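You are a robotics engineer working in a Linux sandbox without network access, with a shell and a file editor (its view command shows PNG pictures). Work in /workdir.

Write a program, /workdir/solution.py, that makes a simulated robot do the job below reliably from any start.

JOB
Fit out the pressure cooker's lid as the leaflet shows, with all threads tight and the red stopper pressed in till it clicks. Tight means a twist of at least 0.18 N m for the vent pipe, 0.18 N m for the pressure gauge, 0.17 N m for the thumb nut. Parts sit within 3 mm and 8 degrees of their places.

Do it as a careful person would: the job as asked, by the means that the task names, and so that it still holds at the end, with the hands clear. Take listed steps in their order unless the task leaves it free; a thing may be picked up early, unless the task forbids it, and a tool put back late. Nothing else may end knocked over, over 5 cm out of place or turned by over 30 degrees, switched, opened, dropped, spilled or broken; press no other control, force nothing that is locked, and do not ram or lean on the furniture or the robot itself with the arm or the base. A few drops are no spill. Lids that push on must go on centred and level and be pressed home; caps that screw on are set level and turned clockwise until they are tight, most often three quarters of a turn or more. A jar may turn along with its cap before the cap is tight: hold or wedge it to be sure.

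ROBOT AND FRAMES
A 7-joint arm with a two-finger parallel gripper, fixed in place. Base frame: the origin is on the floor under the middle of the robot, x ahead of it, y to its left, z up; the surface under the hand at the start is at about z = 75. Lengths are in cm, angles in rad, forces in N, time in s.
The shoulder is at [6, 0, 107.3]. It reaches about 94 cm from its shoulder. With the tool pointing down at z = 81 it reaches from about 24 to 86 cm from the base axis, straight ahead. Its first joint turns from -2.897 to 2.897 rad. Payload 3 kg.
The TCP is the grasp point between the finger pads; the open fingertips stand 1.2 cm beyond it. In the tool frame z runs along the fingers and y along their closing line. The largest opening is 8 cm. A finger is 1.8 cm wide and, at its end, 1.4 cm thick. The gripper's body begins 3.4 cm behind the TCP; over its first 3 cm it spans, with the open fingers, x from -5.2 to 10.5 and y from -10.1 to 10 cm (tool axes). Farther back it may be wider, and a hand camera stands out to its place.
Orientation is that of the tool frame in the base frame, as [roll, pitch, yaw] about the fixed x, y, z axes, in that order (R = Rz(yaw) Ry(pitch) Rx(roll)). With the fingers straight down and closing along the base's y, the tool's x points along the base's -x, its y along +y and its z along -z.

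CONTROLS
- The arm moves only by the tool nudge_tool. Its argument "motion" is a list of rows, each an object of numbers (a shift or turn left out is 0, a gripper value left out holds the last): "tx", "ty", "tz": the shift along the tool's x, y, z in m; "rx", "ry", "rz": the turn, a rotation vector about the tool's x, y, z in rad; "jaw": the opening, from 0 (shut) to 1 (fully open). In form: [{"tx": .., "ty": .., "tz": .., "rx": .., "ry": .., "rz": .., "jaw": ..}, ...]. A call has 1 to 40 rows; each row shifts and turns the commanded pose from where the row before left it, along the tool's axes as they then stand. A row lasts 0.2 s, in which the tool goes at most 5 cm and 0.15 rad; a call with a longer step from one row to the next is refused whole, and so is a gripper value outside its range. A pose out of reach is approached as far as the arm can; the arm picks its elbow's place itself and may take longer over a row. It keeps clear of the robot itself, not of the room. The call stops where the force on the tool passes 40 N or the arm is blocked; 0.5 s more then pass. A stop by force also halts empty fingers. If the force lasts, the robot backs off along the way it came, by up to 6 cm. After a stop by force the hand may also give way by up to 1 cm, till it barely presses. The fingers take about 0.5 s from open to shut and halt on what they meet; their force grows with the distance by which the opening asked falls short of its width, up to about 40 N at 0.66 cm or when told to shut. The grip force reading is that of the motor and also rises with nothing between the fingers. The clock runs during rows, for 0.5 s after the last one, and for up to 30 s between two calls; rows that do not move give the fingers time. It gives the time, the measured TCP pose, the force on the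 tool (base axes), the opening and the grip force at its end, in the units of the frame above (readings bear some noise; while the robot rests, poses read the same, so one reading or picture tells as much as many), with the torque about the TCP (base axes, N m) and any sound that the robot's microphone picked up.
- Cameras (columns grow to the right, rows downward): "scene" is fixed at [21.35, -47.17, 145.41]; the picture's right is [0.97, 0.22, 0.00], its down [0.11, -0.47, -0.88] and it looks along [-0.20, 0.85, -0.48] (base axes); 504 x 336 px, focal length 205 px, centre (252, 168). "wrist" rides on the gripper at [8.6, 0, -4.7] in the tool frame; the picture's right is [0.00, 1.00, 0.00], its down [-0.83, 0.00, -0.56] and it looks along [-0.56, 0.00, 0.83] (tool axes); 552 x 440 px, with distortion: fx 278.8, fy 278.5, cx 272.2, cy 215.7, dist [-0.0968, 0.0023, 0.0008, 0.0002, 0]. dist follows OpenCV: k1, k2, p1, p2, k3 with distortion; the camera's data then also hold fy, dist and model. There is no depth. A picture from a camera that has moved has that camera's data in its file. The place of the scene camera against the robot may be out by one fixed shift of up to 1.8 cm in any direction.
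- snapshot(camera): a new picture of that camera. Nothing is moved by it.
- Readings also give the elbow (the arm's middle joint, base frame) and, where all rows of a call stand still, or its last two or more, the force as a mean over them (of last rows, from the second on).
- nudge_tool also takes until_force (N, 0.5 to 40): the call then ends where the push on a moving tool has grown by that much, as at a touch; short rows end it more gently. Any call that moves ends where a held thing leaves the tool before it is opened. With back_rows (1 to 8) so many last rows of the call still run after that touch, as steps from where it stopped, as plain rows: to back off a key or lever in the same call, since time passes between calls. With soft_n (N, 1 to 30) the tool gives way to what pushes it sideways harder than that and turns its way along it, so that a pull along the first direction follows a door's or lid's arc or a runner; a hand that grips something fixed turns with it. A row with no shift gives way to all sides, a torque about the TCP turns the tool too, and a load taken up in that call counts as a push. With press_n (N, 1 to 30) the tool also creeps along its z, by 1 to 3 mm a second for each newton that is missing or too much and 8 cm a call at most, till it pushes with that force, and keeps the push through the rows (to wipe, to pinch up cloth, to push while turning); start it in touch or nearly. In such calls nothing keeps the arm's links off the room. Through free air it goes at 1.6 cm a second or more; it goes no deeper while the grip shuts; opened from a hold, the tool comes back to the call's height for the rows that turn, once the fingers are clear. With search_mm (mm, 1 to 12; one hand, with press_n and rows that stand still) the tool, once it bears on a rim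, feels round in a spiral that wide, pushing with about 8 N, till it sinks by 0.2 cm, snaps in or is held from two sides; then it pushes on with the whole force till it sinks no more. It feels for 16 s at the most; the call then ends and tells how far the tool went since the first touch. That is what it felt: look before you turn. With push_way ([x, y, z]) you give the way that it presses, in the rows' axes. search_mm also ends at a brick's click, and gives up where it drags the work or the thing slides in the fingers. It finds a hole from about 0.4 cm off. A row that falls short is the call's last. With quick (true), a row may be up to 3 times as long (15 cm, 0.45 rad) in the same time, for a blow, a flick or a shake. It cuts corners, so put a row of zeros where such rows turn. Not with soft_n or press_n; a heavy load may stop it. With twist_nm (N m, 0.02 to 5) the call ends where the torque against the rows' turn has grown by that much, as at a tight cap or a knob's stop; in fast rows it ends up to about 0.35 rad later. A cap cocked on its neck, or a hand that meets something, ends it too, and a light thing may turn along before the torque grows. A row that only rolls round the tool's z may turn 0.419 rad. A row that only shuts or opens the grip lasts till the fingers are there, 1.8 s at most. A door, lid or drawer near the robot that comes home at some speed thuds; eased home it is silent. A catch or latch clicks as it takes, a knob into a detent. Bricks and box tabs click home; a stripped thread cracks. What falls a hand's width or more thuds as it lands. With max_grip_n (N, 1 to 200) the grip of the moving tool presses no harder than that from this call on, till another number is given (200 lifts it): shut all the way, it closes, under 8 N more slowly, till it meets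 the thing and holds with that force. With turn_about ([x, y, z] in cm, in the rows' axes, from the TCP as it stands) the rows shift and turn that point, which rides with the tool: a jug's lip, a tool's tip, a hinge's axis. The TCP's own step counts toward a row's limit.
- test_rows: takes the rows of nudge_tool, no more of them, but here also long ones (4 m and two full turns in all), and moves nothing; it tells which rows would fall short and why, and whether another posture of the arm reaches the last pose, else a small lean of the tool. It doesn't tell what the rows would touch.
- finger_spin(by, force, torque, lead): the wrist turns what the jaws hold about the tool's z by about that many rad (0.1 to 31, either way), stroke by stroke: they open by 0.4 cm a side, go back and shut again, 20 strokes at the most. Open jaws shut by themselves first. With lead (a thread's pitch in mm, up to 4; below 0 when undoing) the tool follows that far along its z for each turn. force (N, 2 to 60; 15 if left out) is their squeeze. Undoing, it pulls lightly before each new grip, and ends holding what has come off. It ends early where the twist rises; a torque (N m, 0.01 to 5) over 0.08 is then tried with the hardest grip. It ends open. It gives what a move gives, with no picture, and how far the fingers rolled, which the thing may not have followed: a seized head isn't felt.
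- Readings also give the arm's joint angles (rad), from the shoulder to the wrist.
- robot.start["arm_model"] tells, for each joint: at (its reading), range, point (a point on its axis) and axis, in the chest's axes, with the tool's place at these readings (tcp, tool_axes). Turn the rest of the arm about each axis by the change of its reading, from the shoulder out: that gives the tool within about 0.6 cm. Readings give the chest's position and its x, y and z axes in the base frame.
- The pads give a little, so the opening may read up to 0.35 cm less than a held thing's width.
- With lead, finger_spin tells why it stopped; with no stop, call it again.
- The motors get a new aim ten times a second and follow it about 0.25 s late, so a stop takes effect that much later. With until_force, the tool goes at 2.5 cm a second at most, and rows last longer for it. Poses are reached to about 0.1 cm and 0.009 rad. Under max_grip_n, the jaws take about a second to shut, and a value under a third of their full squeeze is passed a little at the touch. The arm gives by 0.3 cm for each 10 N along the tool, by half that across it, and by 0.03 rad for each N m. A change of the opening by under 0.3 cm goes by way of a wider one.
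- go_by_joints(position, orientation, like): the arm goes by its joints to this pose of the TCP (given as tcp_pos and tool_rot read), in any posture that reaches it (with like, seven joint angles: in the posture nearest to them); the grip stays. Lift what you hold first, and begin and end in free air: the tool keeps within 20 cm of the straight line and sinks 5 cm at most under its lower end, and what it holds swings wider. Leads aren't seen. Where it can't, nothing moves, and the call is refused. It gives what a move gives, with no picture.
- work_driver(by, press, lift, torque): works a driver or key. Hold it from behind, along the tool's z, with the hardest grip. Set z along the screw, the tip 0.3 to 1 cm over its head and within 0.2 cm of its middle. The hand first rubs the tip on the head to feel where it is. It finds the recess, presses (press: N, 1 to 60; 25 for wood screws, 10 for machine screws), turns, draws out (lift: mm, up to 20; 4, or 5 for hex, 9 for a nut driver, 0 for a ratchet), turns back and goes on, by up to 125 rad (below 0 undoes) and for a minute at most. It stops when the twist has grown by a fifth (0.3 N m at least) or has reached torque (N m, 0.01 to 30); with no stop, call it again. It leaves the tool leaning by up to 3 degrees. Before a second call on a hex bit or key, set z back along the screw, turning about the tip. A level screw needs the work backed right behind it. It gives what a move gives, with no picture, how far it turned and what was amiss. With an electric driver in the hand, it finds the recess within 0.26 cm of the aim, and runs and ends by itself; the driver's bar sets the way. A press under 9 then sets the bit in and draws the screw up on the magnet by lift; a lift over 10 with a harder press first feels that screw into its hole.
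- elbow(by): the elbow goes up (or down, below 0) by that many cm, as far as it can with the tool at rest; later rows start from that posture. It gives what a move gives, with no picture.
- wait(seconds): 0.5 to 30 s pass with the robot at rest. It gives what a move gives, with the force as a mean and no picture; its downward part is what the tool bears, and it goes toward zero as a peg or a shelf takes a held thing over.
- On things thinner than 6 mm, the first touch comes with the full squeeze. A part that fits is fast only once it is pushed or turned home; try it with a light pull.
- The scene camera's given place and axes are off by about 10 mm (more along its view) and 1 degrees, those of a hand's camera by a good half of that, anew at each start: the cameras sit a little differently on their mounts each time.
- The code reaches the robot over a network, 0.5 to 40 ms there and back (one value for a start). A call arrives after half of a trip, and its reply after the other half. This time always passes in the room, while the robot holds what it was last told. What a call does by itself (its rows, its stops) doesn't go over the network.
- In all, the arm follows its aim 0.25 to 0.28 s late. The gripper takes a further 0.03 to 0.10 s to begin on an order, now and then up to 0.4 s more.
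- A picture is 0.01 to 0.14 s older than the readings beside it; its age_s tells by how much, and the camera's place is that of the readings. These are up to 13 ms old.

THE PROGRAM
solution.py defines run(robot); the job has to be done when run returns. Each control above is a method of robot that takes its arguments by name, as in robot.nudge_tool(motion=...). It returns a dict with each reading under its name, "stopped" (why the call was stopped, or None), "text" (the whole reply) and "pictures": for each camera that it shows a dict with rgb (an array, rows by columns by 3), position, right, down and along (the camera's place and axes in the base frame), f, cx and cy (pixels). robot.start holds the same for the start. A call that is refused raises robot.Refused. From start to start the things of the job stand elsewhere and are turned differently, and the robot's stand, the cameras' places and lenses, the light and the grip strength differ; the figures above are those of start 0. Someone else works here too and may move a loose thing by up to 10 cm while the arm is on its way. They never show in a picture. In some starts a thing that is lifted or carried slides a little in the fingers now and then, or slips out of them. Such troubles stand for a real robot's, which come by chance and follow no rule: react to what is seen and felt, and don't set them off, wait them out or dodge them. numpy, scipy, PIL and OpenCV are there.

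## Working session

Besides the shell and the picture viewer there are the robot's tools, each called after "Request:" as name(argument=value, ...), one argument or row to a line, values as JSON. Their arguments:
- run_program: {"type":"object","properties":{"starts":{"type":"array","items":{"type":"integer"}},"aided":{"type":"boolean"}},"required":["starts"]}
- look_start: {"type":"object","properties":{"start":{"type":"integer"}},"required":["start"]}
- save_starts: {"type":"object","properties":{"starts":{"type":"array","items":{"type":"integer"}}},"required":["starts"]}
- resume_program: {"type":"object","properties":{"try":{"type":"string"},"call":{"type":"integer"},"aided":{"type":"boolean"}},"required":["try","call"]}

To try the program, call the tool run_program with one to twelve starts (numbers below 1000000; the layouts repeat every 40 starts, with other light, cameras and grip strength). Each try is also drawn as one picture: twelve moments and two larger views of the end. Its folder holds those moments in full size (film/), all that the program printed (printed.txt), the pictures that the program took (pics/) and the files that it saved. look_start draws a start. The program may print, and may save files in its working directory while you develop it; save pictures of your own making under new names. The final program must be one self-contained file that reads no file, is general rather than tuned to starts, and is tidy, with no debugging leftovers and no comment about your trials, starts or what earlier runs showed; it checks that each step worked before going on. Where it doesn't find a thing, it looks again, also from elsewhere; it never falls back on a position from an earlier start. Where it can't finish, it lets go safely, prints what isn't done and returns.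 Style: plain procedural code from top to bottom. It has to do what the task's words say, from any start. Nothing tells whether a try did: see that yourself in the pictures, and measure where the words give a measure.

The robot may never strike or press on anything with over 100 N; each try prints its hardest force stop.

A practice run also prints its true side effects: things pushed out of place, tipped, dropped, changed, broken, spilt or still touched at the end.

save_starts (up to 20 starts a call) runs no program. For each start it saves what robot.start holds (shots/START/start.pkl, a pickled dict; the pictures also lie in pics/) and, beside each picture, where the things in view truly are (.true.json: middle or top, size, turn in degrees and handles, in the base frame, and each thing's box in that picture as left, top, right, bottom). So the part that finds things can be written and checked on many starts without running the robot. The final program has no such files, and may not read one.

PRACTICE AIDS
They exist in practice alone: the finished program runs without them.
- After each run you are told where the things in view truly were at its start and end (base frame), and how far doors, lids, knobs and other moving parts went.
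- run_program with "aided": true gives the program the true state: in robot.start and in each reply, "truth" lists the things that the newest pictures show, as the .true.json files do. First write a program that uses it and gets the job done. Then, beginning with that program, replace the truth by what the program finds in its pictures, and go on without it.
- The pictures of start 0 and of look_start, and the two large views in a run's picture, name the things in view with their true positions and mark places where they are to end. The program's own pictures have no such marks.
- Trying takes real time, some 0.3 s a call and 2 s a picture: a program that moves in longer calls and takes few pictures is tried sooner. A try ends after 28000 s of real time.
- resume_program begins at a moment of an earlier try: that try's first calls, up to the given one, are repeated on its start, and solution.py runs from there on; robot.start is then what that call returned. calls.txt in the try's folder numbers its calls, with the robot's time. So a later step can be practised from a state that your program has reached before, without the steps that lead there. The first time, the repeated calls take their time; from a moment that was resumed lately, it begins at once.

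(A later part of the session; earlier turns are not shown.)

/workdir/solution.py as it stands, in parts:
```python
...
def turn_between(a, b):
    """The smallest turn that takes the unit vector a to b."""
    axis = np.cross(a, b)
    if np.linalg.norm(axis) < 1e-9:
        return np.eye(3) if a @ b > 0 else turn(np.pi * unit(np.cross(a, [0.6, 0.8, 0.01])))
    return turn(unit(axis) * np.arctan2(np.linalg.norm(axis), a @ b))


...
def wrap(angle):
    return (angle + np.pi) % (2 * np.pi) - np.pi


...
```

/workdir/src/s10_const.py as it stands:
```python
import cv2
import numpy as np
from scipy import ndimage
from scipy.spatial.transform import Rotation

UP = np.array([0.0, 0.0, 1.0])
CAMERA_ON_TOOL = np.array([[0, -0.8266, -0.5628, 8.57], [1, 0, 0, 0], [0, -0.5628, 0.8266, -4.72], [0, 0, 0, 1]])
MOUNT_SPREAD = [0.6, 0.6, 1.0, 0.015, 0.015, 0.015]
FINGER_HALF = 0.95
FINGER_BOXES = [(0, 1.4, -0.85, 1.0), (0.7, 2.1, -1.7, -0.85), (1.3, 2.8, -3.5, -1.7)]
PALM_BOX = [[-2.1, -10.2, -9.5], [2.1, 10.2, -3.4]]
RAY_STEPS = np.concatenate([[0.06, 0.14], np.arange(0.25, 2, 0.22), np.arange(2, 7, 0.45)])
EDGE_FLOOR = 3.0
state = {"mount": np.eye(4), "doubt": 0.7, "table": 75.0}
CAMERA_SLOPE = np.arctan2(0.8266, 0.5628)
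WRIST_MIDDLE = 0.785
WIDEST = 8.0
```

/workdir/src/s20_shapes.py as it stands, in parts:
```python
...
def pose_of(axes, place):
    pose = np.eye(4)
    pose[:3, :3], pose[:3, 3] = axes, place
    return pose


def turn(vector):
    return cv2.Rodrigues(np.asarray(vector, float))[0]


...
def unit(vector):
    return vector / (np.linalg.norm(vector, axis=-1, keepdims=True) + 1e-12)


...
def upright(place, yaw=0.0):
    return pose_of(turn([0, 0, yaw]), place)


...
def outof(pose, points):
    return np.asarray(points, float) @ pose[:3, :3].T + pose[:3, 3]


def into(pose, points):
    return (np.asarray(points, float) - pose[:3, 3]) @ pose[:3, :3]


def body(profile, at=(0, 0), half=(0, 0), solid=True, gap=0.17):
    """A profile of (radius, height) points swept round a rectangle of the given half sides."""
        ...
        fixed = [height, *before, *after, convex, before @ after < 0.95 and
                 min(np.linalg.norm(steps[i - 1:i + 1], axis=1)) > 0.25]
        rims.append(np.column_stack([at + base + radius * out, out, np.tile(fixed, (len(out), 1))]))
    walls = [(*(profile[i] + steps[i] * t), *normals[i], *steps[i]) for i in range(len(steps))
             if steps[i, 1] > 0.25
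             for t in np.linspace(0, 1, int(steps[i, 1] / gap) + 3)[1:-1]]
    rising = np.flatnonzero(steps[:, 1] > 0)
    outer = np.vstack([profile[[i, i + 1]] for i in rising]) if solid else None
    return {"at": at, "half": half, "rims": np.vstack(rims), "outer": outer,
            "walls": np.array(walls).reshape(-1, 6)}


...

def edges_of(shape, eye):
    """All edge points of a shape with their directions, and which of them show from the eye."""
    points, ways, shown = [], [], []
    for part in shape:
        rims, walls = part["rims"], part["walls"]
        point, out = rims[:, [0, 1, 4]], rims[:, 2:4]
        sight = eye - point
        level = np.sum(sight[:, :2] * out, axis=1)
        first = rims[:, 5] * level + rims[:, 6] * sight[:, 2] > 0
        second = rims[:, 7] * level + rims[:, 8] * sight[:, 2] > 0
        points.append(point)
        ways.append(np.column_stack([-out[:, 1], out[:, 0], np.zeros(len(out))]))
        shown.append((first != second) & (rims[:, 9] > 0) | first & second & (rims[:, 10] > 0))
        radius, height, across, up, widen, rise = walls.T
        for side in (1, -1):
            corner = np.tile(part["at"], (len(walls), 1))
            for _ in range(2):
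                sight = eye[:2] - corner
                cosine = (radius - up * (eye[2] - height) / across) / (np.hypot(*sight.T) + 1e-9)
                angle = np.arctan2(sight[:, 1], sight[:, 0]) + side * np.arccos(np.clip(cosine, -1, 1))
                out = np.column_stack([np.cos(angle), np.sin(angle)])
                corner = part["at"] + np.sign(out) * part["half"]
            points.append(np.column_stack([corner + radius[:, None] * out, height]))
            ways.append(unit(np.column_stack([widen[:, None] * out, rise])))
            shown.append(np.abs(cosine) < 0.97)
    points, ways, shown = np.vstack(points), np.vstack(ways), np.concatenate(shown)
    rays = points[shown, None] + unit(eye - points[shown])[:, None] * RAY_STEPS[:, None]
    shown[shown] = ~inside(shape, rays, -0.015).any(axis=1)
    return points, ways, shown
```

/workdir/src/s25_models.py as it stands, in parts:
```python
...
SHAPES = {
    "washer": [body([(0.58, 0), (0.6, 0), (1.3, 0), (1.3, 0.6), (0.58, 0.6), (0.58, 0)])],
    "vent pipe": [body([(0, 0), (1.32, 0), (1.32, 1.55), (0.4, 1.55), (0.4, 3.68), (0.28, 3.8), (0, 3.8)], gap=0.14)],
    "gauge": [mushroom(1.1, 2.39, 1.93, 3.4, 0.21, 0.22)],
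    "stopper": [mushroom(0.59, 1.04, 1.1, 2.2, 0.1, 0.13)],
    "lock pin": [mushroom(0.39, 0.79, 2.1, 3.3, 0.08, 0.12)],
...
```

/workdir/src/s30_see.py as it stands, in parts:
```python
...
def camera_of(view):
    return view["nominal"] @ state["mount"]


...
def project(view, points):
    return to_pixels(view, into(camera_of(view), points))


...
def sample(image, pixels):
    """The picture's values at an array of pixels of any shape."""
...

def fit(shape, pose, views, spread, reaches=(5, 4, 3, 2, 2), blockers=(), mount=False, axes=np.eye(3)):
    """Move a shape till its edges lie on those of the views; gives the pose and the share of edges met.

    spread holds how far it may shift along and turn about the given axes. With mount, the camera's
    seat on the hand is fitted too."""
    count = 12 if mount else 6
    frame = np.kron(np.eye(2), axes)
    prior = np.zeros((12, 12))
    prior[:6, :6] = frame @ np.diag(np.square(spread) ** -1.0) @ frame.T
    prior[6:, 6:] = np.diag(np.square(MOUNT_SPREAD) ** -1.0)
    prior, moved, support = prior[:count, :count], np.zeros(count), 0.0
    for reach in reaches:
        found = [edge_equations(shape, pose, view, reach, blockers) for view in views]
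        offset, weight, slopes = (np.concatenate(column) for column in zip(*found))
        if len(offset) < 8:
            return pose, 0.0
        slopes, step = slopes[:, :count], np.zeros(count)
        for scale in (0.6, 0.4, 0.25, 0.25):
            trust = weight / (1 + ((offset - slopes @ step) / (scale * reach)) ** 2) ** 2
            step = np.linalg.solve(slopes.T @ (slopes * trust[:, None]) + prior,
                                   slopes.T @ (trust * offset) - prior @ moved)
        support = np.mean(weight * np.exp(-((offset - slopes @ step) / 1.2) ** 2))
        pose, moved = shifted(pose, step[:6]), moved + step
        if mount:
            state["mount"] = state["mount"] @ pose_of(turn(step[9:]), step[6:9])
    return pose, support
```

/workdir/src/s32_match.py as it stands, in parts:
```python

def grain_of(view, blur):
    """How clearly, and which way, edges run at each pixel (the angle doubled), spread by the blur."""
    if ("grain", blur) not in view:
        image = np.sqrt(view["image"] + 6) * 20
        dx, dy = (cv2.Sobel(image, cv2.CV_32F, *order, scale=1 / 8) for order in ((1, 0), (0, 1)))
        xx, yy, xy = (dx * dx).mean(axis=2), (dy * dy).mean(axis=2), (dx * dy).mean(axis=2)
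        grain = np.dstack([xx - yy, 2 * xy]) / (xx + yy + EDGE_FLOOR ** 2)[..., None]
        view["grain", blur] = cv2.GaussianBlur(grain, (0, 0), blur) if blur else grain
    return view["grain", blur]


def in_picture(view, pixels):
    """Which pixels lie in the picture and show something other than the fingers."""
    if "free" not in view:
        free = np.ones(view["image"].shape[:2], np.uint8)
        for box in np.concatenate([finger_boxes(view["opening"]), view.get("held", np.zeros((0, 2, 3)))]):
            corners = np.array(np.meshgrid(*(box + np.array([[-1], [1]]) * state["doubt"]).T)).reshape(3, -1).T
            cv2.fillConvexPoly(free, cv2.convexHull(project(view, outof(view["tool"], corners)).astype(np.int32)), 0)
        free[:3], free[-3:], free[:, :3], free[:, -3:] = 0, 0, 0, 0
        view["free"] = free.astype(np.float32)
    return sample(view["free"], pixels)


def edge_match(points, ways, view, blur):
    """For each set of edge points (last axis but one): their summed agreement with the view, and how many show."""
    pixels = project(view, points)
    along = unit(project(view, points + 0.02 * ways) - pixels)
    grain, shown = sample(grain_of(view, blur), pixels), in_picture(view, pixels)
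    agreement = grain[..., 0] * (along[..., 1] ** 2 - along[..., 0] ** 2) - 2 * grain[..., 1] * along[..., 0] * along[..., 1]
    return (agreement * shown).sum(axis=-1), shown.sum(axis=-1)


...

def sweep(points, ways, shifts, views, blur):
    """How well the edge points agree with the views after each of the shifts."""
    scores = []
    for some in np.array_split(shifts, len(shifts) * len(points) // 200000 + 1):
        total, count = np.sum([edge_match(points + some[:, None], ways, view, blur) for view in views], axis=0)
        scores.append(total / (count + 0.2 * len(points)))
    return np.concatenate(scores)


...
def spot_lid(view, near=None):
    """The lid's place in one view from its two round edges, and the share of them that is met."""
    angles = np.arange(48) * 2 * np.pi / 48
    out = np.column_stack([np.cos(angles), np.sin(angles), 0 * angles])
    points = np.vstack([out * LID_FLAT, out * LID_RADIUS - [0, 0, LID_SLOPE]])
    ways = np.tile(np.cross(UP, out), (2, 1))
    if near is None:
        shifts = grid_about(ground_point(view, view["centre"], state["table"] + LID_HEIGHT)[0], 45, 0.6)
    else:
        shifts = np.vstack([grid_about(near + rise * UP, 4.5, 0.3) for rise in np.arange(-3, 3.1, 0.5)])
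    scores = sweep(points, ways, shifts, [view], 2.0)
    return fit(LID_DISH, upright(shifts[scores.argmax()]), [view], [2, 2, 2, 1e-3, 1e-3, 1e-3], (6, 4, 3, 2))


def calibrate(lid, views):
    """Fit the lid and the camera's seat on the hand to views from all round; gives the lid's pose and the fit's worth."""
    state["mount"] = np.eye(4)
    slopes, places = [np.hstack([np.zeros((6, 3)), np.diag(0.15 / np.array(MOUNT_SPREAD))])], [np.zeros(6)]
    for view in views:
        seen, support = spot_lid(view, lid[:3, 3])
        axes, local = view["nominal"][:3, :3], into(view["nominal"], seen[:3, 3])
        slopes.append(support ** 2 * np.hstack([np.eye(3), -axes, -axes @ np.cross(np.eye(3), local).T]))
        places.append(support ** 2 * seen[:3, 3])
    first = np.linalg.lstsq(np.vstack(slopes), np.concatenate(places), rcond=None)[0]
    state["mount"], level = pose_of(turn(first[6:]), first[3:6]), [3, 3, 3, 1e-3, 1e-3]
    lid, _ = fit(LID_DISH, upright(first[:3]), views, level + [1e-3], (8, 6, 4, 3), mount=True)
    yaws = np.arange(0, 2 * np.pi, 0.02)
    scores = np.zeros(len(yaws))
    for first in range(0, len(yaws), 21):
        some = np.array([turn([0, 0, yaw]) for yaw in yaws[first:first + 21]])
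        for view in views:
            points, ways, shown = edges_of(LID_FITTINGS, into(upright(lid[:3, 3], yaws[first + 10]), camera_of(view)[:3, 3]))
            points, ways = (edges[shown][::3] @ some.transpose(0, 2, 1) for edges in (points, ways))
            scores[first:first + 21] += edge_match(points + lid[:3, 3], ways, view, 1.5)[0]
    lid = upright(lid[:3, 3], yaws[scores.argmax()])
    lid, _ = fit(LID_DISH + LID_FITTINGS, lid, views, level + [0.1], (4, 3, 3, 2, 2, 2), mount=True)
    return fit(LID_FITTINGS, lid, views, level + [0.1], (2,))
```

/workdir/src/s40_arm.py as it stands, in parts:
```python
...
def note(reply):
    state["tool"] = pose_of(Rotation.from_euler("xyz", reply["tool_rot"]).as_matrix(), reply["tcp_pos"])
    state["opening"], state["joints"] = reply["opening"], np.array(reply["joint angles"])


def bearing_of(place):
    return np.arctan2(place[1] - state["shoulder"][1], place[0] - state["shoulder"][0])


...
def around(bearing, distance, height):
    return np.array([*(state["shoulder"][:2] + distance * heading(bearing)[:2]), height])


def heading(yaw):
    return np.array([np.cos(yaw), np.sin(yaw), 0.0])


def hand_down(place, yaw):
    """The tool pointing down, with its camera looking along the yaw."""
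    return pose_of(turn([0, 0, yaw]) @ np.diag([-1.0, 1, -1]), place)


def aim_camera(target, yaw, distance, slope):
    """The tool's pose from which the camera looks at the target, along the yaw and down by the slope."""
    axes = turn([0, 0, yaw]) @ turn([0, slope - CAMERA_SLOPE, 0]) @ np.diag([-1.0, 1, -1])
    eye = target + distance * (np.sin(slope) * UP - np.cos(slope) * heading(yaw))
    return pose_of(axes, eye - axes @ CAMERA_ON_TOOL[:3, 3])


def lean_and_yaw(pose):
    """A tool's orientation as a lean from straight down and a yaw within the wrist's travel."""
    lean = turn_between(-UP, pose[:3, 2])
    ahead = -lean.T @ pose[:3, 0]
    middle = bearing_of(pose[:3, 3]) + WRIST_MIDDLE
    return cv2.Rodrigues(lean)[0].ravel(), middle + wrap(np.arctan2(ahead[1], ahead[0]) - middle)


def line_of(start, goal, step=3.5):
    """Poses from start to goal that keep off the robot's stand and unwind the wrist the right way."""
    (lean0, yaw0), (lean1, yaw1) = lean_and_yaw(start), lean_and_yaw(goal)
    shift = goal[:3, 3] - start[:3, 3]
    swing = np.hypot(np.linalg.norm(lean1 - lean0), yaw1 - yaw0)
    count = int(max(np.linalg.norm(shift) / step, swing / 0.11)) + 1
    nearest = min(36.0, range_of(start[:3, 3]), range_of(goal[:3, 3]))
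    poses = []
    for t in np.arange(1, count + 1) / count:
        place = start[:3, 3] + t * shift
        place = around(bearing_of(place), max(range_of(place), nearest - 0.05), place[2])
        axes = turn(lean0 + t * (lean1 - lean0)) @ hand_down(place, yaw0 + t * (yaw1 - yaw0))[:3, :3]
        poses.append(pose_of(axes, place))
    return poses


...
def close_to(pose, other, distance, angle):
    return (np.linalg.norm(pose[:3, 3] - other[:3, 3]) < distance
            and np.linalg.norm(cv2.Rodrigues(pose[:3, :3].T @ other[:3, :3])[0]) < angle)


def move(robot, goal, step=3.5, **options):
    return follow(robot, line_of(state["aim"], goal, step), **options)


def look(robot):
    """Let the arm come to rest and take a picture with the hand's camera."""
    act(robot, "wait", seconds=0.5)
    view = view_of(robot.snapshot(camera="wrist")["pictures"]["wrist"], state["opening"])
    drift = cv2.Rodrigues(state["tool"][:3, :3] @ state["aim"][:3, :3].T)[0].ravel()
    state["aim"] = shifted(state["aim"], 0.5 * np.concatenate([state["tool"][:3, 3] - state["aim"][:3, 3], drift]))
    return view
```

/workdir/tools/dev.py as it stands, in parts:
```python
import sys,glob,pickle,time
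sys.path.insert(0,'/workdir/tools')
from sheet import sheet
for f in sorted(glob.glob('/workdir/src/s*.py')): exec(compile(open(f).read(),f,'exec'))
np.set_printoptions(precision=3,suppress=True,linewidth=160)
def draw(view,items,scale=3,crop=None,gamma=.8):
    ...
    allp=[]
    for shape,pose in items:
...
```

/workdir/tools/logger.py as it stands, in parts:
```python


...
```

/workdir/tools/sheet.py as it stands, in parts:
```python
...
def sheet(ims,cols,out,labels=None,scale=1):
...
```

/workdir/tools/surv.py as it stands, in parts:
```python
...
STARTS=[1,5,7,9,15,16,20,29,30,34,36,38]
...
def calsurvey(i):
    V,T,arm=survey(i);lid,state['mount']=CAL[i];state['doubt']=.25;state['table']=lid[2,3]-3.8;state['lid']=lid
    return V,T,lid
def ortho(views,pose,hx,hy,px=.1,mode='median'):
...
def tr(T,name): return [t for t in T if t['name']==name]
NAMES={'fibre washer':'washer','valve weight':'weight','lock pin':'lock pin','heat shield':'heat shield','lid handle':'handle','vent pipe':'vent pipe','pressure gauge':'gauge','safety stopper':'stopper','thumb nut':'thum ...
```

View /workdir/v/a.png

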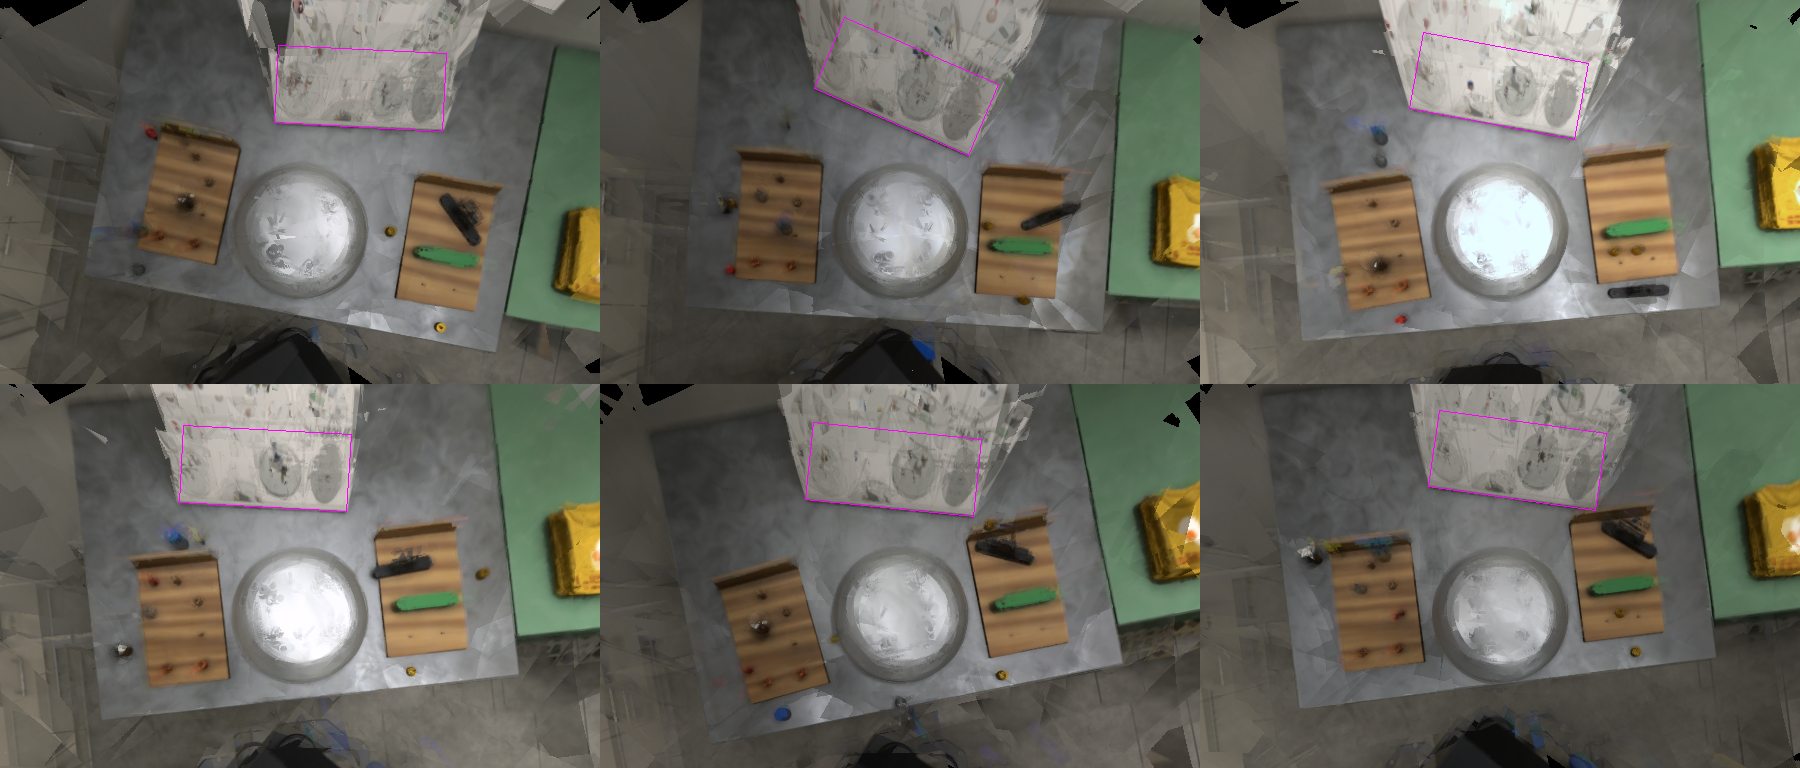

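```bash
cd /workdir; cat > /tmp/a.py <<'EOF'
exec(open('/workdir/tools/surv.py').read())
rows=[]
for i in STARTS:
    V,T,lid=calsurvey(i);t=tr(T,'vent pipe')[0];c=np.array(t['centre']);ims=[]
    for v in sorted(V[1:],key=lambda v:np.linalg.norm(camera_of(v)[:3,3]-c)):
        u=project(v,c[None])
        if in_picture(v,u)[0]>.9: ims.append(cv2.resize(cv2.getRectSubPix(v['rgb'],(60,60),tuple(u[0].tolist())),(120,120),interpolation=cv2.INTER_CUBIC))
    ims=(ims+[np.zeros((120,120,3),np.uint8)]*7)[:7];rows.append(np.hstack(ims))
sheet(rows,2,'/workdir/v/a.png',labels=STARTS)
EOF
export OMP_NUM_THREADS=1 OPENBLAS_NUM_THREADS=1; python /tmp/a.py
```

```text
(no output)
```

View /workdir/v/a.png

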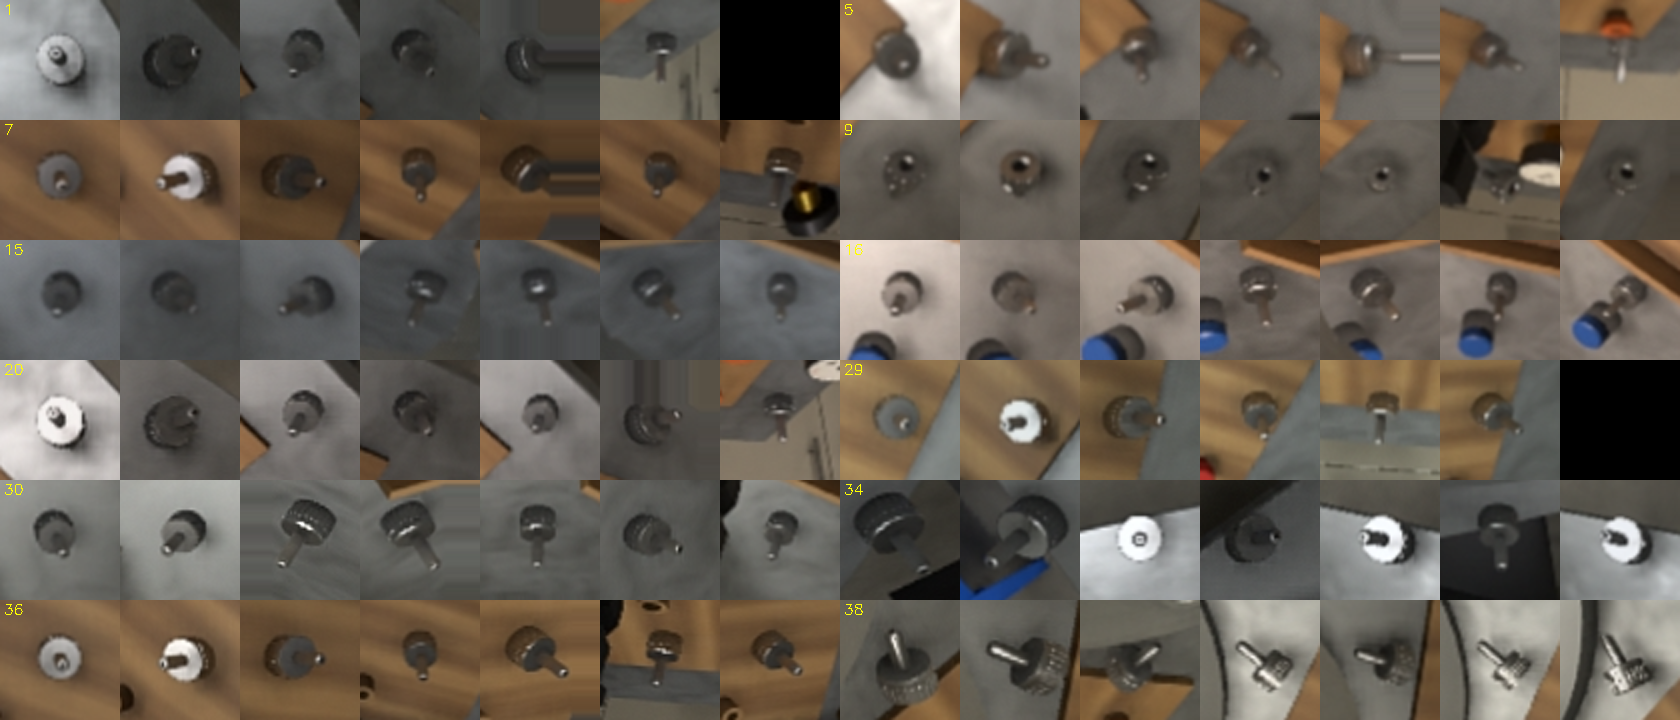

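```bash
cd /workdir; cat > src/s34_search.py <<'EOF'


def level_grid(centre, reach, cell):
    """The points of a level square about the centre; x grows with the columns and y with the rows."""
    ticks = np.arange(-round(reach / cell), round(reach / cell) + 1) * cell
    return np.dstack([*np.meshgrid(ticks, ticks), np.zeros((len(ticks), len(ticks)))]) + centre


def laid_out(view, grid):
    """A view laid onto a level grid, in true colours, and where it shows the room."""
    pixels = project(view, grid)
    return sample(view["image"], pixels) / state["white"], in_picture(view, pixels)


def paint_of(image, paint, cell):
    """How much each cell of a laid-out view looks like the paint, from 0 to 1."""
    hue, colour, light = cv2.split(cv2.cvtColor(image, cv2.COLOR_RGB2HSV))
    if paint in PAINTS:
        middle, width, least, most = PAINTS[paint]
        return (np.clip(2 - np.abs((hue - middle + 180) % 360 - 180) / width, 0, 1)
                * np.clip(np.minimum(colour / least, most / (colour + 1e-3)) * 4 - 3, 0, 1))
    light = np.log(light + 8)
    if paint == "black":
        around_it = cv2.morphologyEx(light, cv2.MORPH_CLOSE, np.ones((int(6 / cell) | 1,) * 2))
        return np.clip((around_it - light) * 2 - 0.4, 0, 1) * np.clip(2 - colour / 0.25, 0, 1)
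    dx, dy = (cv2.Sobel(light, cv2.CV_32F, *order, scale=0.125 / cell) for order in ((1, 0), (0, 1)))
    size = dx * dx + dy * dy + 0.06
    xx, yy, xy = (cv2.GaussianBlur(term / size, (0, 0), 0.9 / cell) for term in (dx * dx, dy * dy, dx * dy))
    return xx + yy - np.hypot(xx - yy, 2 * xy)


def seen_at_height(layer, view, centre, cell, rise, scaled=True):
    """A layer laid out at the centre's height, as it would lie so much higher."""
    eye = camera_of(view)[:3, 3] - centre
    gain, middle = eye[2] / (eye[2] - rise), (len(layer) - 1) / 2
    shift = (1 - gain) * (eye[:2] / cell + scaled * middle)
    matrix = np.column_stack([np.eye(2) * (gain if scaled else 1), shift])
    return cv2.warpAffine(layer, matrix, layer.shape[1::-1], flags=cv2.INTER_LINEAR | cv2.WARP_INVERSE_MAP)


def spots_of(paint, size, views, centre, reach, rises, cell=0.2):
    """Places where the views agree on a spot of the paint and size, the clearest first."""
    grid = level_grid(centre, reach, cell)
    total = np.zeros((len(rises), *grid.shape[:2], 2), np.float32)
    for view in views:
        image, free = laid_out(view, grid)
        layer = paint_of(image, paint, cell)
        layer = cv2.GaussianBlur(layer, (0, 0), size / cell) - 0.7 * cv2.GaussianBlur(layer, (0, 0), 3 * size / cell)
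        ways = unit(camera_of(view)[:3, 3] - grid)
        trust = (cv2.erode(free, np.ones((9, 9))) * ways[..., 2] ** 2).astype(np.float32)
        layer = np.dstack([np.sqrt(np.maximum(layer, 0)) * trust, trust])
        total += [seen_at_height(layer, view, centre, cell, rise) for rise in rises]
    votes = total[..., 0] / (total[..., 1] + 0.5)
    best = votes.max(axis=0)
    rows, columns = np.nonzero((best == cv2.dilate(best, np.ones((11, 11)))) & (best > 0.08))
    places = grid[rows, columns] + np.outer(np.array(rises)[votes.argmax(axis=0)[rows, columns]], UP)
    order = np.argsort(-best[rows, columns])
    return places[order], best[rows, columns][order]


def stencil(name, pose, view, centre, half, cell):
    """What a part should look like in a laid-out view: the run of its edges, and its paint."""
    shape, eye = SHAPES[name], camera_of(view)[:3, 3]

    def cells(points):
        points = outof(pose, points)
        flat = eye + (points - eye) * ((centre[2] - eye[2]) / (points[:, 2:] - eye[2]))
        return (flat - centre)[:, :2] / cell + half

    points, ways, shown = edges_of(shape, into(pose, eye))
    at = cells(points[shown])
    along = unit(cells(points[shown] + 0.02 * ways[shown]) - at)
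    layers = np.zeros((2 * half + 1, 2 * half + 1, 3), np.float32)
    columns, rows = np.clip(np.rint(at), 0, 2 * half).astype(int).T
    layers[rows, columns, :2] = np.column_stack([along[:, 1] ** 2 - along[:, 0] ** 2, -2 * along[:, 0] * along[:, 1]])
    if PARTS[name]["paint"] in PAINTS:
        painted = np.zeros(layers.shape[:2], np.float32)
        for corners in pieces_of(PAINTED.get(name, shape)):
            cv2.fillConvexPoly(painted, cv2.convexHull(np.rint(cells(corners)).astype(np.int32)), 1.0)
        contrast = painted - cv2.GaussianBlur(painted, (0, 0), 0.3 / cell)
        layers[..., 2] = contrast * PAINT_WEIGHT * shown.sum() / (np.sum(contrast * painted) + 1e-6)
    return layers, shown.sum()


def search(name, centre, reach, turns, views):
    """The part's best place about the centre for each of the turns: poses and scores, the best first."""
    middle, radius = ball_of(SHAPES[name])
    cell = 0.1 if radius < 4 else 0.16
    half, rises = int(radius * 1.35 / cell) + 5, np.arange(-1.2, 1.3, 0.2)
    span = round(reach / cell) + 10
    grid, fields = level_grid(centre, (span + half) * cell, cell), []
    for view in views:
        image, free = laid_out(view, grid)
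        field = np.dstack([cv2.GaussianBlur(grain_of(image), (0, 0), 0.9), paint_of(image, PARTS[name]["paint"], cell)])
        fields.append(field * free[..., None])
    poses, scores, counts = [], [], []
    for axes in turns:
        pose, total = pose_of(axes, centre - axes @ middle), 0
        for view, field in zip(views, fields):
            layers, count = stencil(name, pose, view, centre, half, cell)
            match = cv2.matchTemplate(field, layers, cv2.TM_CCORR)
            total += np.array([seen_at_height(match, view, centre, cell, rise, False) for rise in rises])[:, 10:-10, 10:-10]
            counts.append(count)
        level, row, column = np.unravel_index(total.argmax(), total.shape)
        pose[:3, 3] += [(column - span + 10) * cell, (row - span + 10) * cell, rises[level]]
        poses.append(pose)
        scores.append(total.max())
    order = np.argsort(scores)[::-1]
    return np.array(poses)[order], np.array(scores)[order] / (np.mean(counts) * len(views))


def turns_of(name):
    """Ways in which a part may stand or lie."""
    if not PARTS[name]["round"]:
        return [turn([0, 0, yaw]) @ turn([roll, 0, 0]) for roll in np.radians([0, 90, 180, 270])[:PARTS[name]["sides"]]
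                for yaw in np.radians(np.arange(0, 180, 5))]
    tilts = np.radians([0, 22, 45, 67, 90, 113, 135, 158, 180])[:9 if PARTS[name]["sides"] > 1 else 5]
    return [turn(tilt * heading(yaw)) for tilt in tilts
            for yaw in np.linspace(0, 2 * np.pi, int(17 * np.sin(tilt)) + 1, endpoint=False)]


def recognise(name, centre, reach, views, tries=4):
    """The pose in which a part near the centre fits the views best, and the worth of that fit."""
    poses, _ = search(name, centre, reach, turns_of(name), views)
    found = []
    for pose in poses[:tries]:
        pose, support = fit(SHAPES[name], pose, views, [0.5, 0.5, 0.5, 0.3, 0.3, 0.3], (3, 3, 2, 2, 2), about=ball_of(SHAPES[name])[0])
        found.append((search(name, middle_of(name, pose), 0, [pose[:3, :3]], views)[1][0], support, pose))
    return max(found, key=lambda item: item[0] + item[1])


def middle_of(name, pose):
    return outof(pose, ball_of(SHAPES[name])[0])
EOF
python - <<'EOF'
s=open('/workdir/src/s32_match.py').read()
a=s.index('def grain_of');b=s.index('def in_picture')
s=s[:a]+'''def grain_of(image):
    """How clearly, and which way, an edge runs at each pixel (with the angle doubled)."""
    image = np.sqrt(image + 6) * 20
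    dx, dy = (cv2.Sobel(image, cv2.CV_32F, *order, scale=1 / 8) for order in ((1, 0), (0, 1)))
    xx, yy, xy = (dx * dx).mean(axis=2), (dy * dy).mean(axis=2), (dx * dy).mean(axis=2)
    return np.dstack([xx - yy, 2 * xy]) / (xx + yy + EDGE_FLOOR ** 2)[..., None]


'''+s[b:]
s=s.replace('''    grain, shown = sample(grain_of(view, blur), pixels), in_picture(view, pixels)''','''    if "grain" not in view:
        view["grain"] = cv2.GaussianBlur(grain_of(view["image"]), (0, 0), 1.8)
    grain, shown = sample(view["grain"], pixels), in_picture(view, pixels)''')
s=s.replace(', view, blur)',', view)').replace('views, blur)','views)').replace('[view], 2.0)','[view])').replace('view, 1.5)','view)')
open('/workdir/src/s32_match.py','w').write(s)

s=open('/workdir/src/s20_shapes.py').read()
s=s.replace('''    return {"at": at, "half": half, "rims": np.vstack(rims), "outer": outer,''','''    return {"at": at, "half": half, "rims": np.vstack(rims), "outer": outer, "profile": profile,''')
s=s.replace('''def edges_of(''','''def ring_of(part, radius, height, count):
    angles = (np.arange(count) + 0.5) * 2 * np.pi / count
    out = np.column_stack([np.cos(angles), np.sin(angles)])
    return np.column_stack([part["at"] + np.sign(out) * part["half"] + radius * out, np.full(count, height)])


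def pieces_of(shape):
    """The corners of the convex pieces that make up a shape."""
    for part in shape:
        if "pieces" not in part:
            pairs = [] if part["outer"] is None else part["outer"].reshape(-1, 2, 2)
            part["pieces"] = [np.vstack([ring_of(part, *end, 20) for end in pair]) for pair in pairs]
    return [piece for part in shape for piece in part["pieces"]]


def ball_of(shape):
    """The middle and radius of a ball round a shape."""
    corners = np.vstack(pieces_of(shape))
    middle = (corners.min(axis=0) + corners.max(axis=0)) / 2
    return middle, np.linalg.norm(corners - middle, axis=1).max()


def edges_of(''')
open('/workdir/src/s20_shapes.py','w').write(s)

s=open('/workdir/src/s30_see.py').read()
s=s.replace('''mount=False, axes=np.eye(3)):''','''mount=False, axes=np.eye(3), about=None):''')
open('/workdir/src/s30_see.py','w').write(s)

s=open('/workdir/src/s25_models.py').read()
s=s.replace('''[body([(0, 0), (1.32, 0), (1.32, 1.55)''','''[body([(0.52, 1), (0.52, 0), (1.32, 0), (1.32, 1.55)''')
s+='''
PAINTED = {"weight": [body([(0, 1.85), (1.6, 1.85), (1.6, 2.81), (1.41, 3.0), (0, 3.0)])]}

# Hue (degrees) with its tolerance, and the least and most saturation.
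PAINTS = {"red": (3, 5, 0.5, 2), "orange": (19, 2.5, 0.62, 2), "brass": (40, 4, 0.62, 2), "yellow": (46, 3, 0.55, 2),
          "green": (128, 10, 0.28, 2), "blue": (220, 10, 0.4, 2), "wood": (30, 5, 0.3, 2), "paper": (40, 20, 0.05, 0.25)}
PAINT_WEIGHT = 0.6
PARTS = {
    "washer": dict(count=2, paint="orange", size=0.6, round=True, sides=1),
    "vent pipe": dict(count=1, paint="steel", size=0.7, round=True, sides=2),
    "gauge": dict(count=1, paint="steel", size=1.5, round=True, sides=2),
    "stopper": dict(count=1, paint="red", size=0.6, round=True, sides=2),
    "lock pin": dict(count=1, paint="yellow", size=0.5, round=True, sides=2),
    "heat shield": dict(count=1, paint="green", size=3.0, round=False, sides=2),
    "handle": dict(count=1, paint="black", size=2.5, round=False, sides=4),
    "thumb nut": dict(count=2, paint="brass", size=0.6, round=True, sides=1),
    "weight": dict(count=1, paint="blue", size=0.7, round=True, sides=2),
}
'''
open('/workdir/src/s25_models.py','w').write(s)
s=open('/workdir/src/s10_const.py').read()
s=s.replace('"table": 75.0}','"table": 75.0, "white": np.ones(3, np.float32)}')
open('/workdir/src/s10_const.py','w').write(s)
s=open('/workdir/tools/surv.py').read()
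s=s.replace('''state['lid']=lid
''','''state['lid']=lid;state['white']=np.ones(3,np.float32)
    g=np.vstack([laid_out(v,level_grid(lid[:3,3],12,.5))[0].reshape(-1,3) for v in V[2:8]]);g=g[(g.min(1)>30)&(g.max(1)<235)];state['white']=np.median(g/g[:,1:2],axis=0)
''')
open('/workdir/tools/surv.py','w').write(s)
EOF
cat > /tmp/a.py <<'EOF'
exec(open('/workdir/tools/surv.py').read())
for i in STARTS:
    V,T,lid=calsurvey(i);s='';t0=time.time()
    L=tr(T,'cooker lid leaflet')[0];LP=upright(L['centre'],np.radians(L['yaw']))
    for tn,n in NAMES.items():
        P,sc=spots_of(PARTS[n]['paint'],PARTS[n]['size'],V[8:],np.array([*lid[:2,3],76.6]),62,[-.7,0,.7,1.4,2.1])
        l=into(LP,P);ok=(np.hypot(*(P[:,:2]-lid[:2,3]).T)>17)&~((np.abs(l[:,0])<24)&(l[:,1]>-11))&(np.hypot(P[:,0]-6,P[:,1])<92)&(np.hypot(P[:,0]-6,P[:,1])>25)
        P,sc=P[ok],sc[ok]
        s+=f' | {n[:6]}'
        for t in tr(T,tn):
            d=np.linalg.norm(P-t['centre'],axis=1);k=d.argmin();s+=f' #{k} {d[k]:.1f} {sc[k]:.2f}'
    print(i,s,round(time.time()-t0))
EOF
export OMP_NUM_THREADS=1 OPENBLAS_NUM_THREADS=1; python /tmp/a.py
```

```text
1  | washer #1 0.4 0.70 #0 0.4 0.71 | weight #0 0.7 0.75 | lock p #0 1.3 0.70 | heat s #0 1.1 0.51 | handle #0 1.7 0.47 | vent p #3 1.0 0.50 | gauge #6 1.5 0.40 | stoppe #0 0.7 0.68 | thumb  #0 0.2 0.65 #1 0.2 0.62 11
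5  | washer #0 0.4 0.72 #1 0.5 0.71 | weight #0 1.7 0.59 | lock p #0 1.0 0.68 | heat s #0 0.3 0.51 | handle #0 1.0 0.55 | vent p #6 0.9 0.47 | gauge #6 1.6 0.40 | stoppe #0 0.5 0.68 | thumb  #6 0.3 0.40 #0 0.3 0.70 11
7  | washer #0 0.4 0.70 #1 0.4 0.65 | weight #0 0.7 0.77 | lock p #0 1.4 0.63 | heat s #0 1.7 0.51 | handle #0 1.8 0.52 | vent p #6 1.8 0.48 | gauge #1 1.1 0.45 | stoppe #0 0.5 0.72 | thumb  #1 0.1 0.66 #0 0.5 0.67 10
9  | washer #1 0.5 0.72 #0 0.4 0.72 | weight #0 0.7 0.74 | lock p #0 1.3 0.70 | heat s #0 0.1 0.51 | handle #0 2.2 0.52 | vent p #7 1.2 0.44 | gauge #11 1.8 0.37 | stoppe #0 0.4 0.73 | thumb  #3 0.2 0.52 #0 0.2 0.63 10
15  | washer #0 0.4 0.71 #1 0.5 0.67 | weight #0 1.2 0.65 | lock p #0 1.3 0.72 | heat s #0 0.2 0.52 | handle #0 1.1 0.54 | vent p #9 1.1 0.45 | gauge #1 0.2 0.46 | stoppe #0 0.5 0.70 | thumb  #6 0.2 0.46 #1 0.3 0.66 10
16  | washer #0 0.4 0.69 #1 0.4 0.67 | weight #0 0.8 0.70 | lock p #0 1.3 0.71 | heat s #0 1.0 0.51 | handle #0 0.5 0.55 | vent p #7 1.1 0.46 | gauge #12 0.8 0.36 | stoppe #0 0.5 0.68 | thumb  #0 0.3 0.59 #2 0.2 0.52 10
20  | washer #0 0.4 0.72 #1 0.4 0.71 | weight #0 0.3 0.70 | lock p #0 1.3 0.72 | heat s #0 0.3 0.51 | handle #0 0.7 0.53 | vent p #4 1.0 0.49 | gauge #10 1.9 0.37 | stoppe #0 0.3 0.71 | thumb  #0 0.2 0.68 #3 0.4 0.48 12
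29  | washer #1 0.4 0.65 #0 0.4 0.70 | weight #0 0.8 0.72 | lock p #0 1.4 0.69 | heat s #0 0.5 0.52 | handle #0 1.0 0.54 | vent p #4 1.1 0.47 | gauge #8 1.4 0.38 | stoppe #0 0.4 0.73 | thumb  #0 0.2 0.70 #3 0.5 0.47 10
30  | washer #0 0.4 0.70 #1 1.2 0.66 | weight #0 1.5 0.72 | lock p #0 1.4 0.70 | heat s #0 0.1 0.52 | handle #0 1.1 0.46 | vent p #5 1.1 0.47 | gauge #2 1.4 0.42 | stoppe #0 0.4 0.72 | thumb  #7 0.3 0.46 #0 0.8 0.71 11
34  | washer #0 0.4 0.70 #1 0.4 0.66 | weight #0 0.8 0.71 | lock p #0 1.1 0.69 | heat s #0 0.3 0.51 | handle #0 2.7 0.48 | vent p #4 1.1 0.50 | gauge #4 0.9 0.40 | stoppe #0 0.4 0.74 | thumb  #0 1.0 0.62 #1 0.2 0.58 10
36  | washer #0 0.4 0.69 #1 1.2 0.66 | weight #0 0.7 0.74 | lock p #0 1.3 0.71 | heat s #0 0.2 0.51 | handle #0 0.4 0.51 | vent p #4 1.8 0.50 | gauge #3 5.5 0.41 | stoppe #0 0.4 0.75 | thumb  #0 0.3 0.68 #2 0.8 0.61 10
38  | washer #0 0.4 0.70 #1 0.4 0.69 | weight #0 0.8 0.74 | lock p #0 1.4 0.69 | heat s #0 1.1 0.51 | handle #0 1.5 0.52 | vent p #3 1.6 0.52 | gauge #5 1.4 0.40 | stoppe #0 0.5 0.71 | thumb  #0 0.2 0.70 #1 0.3 0.58 11
```

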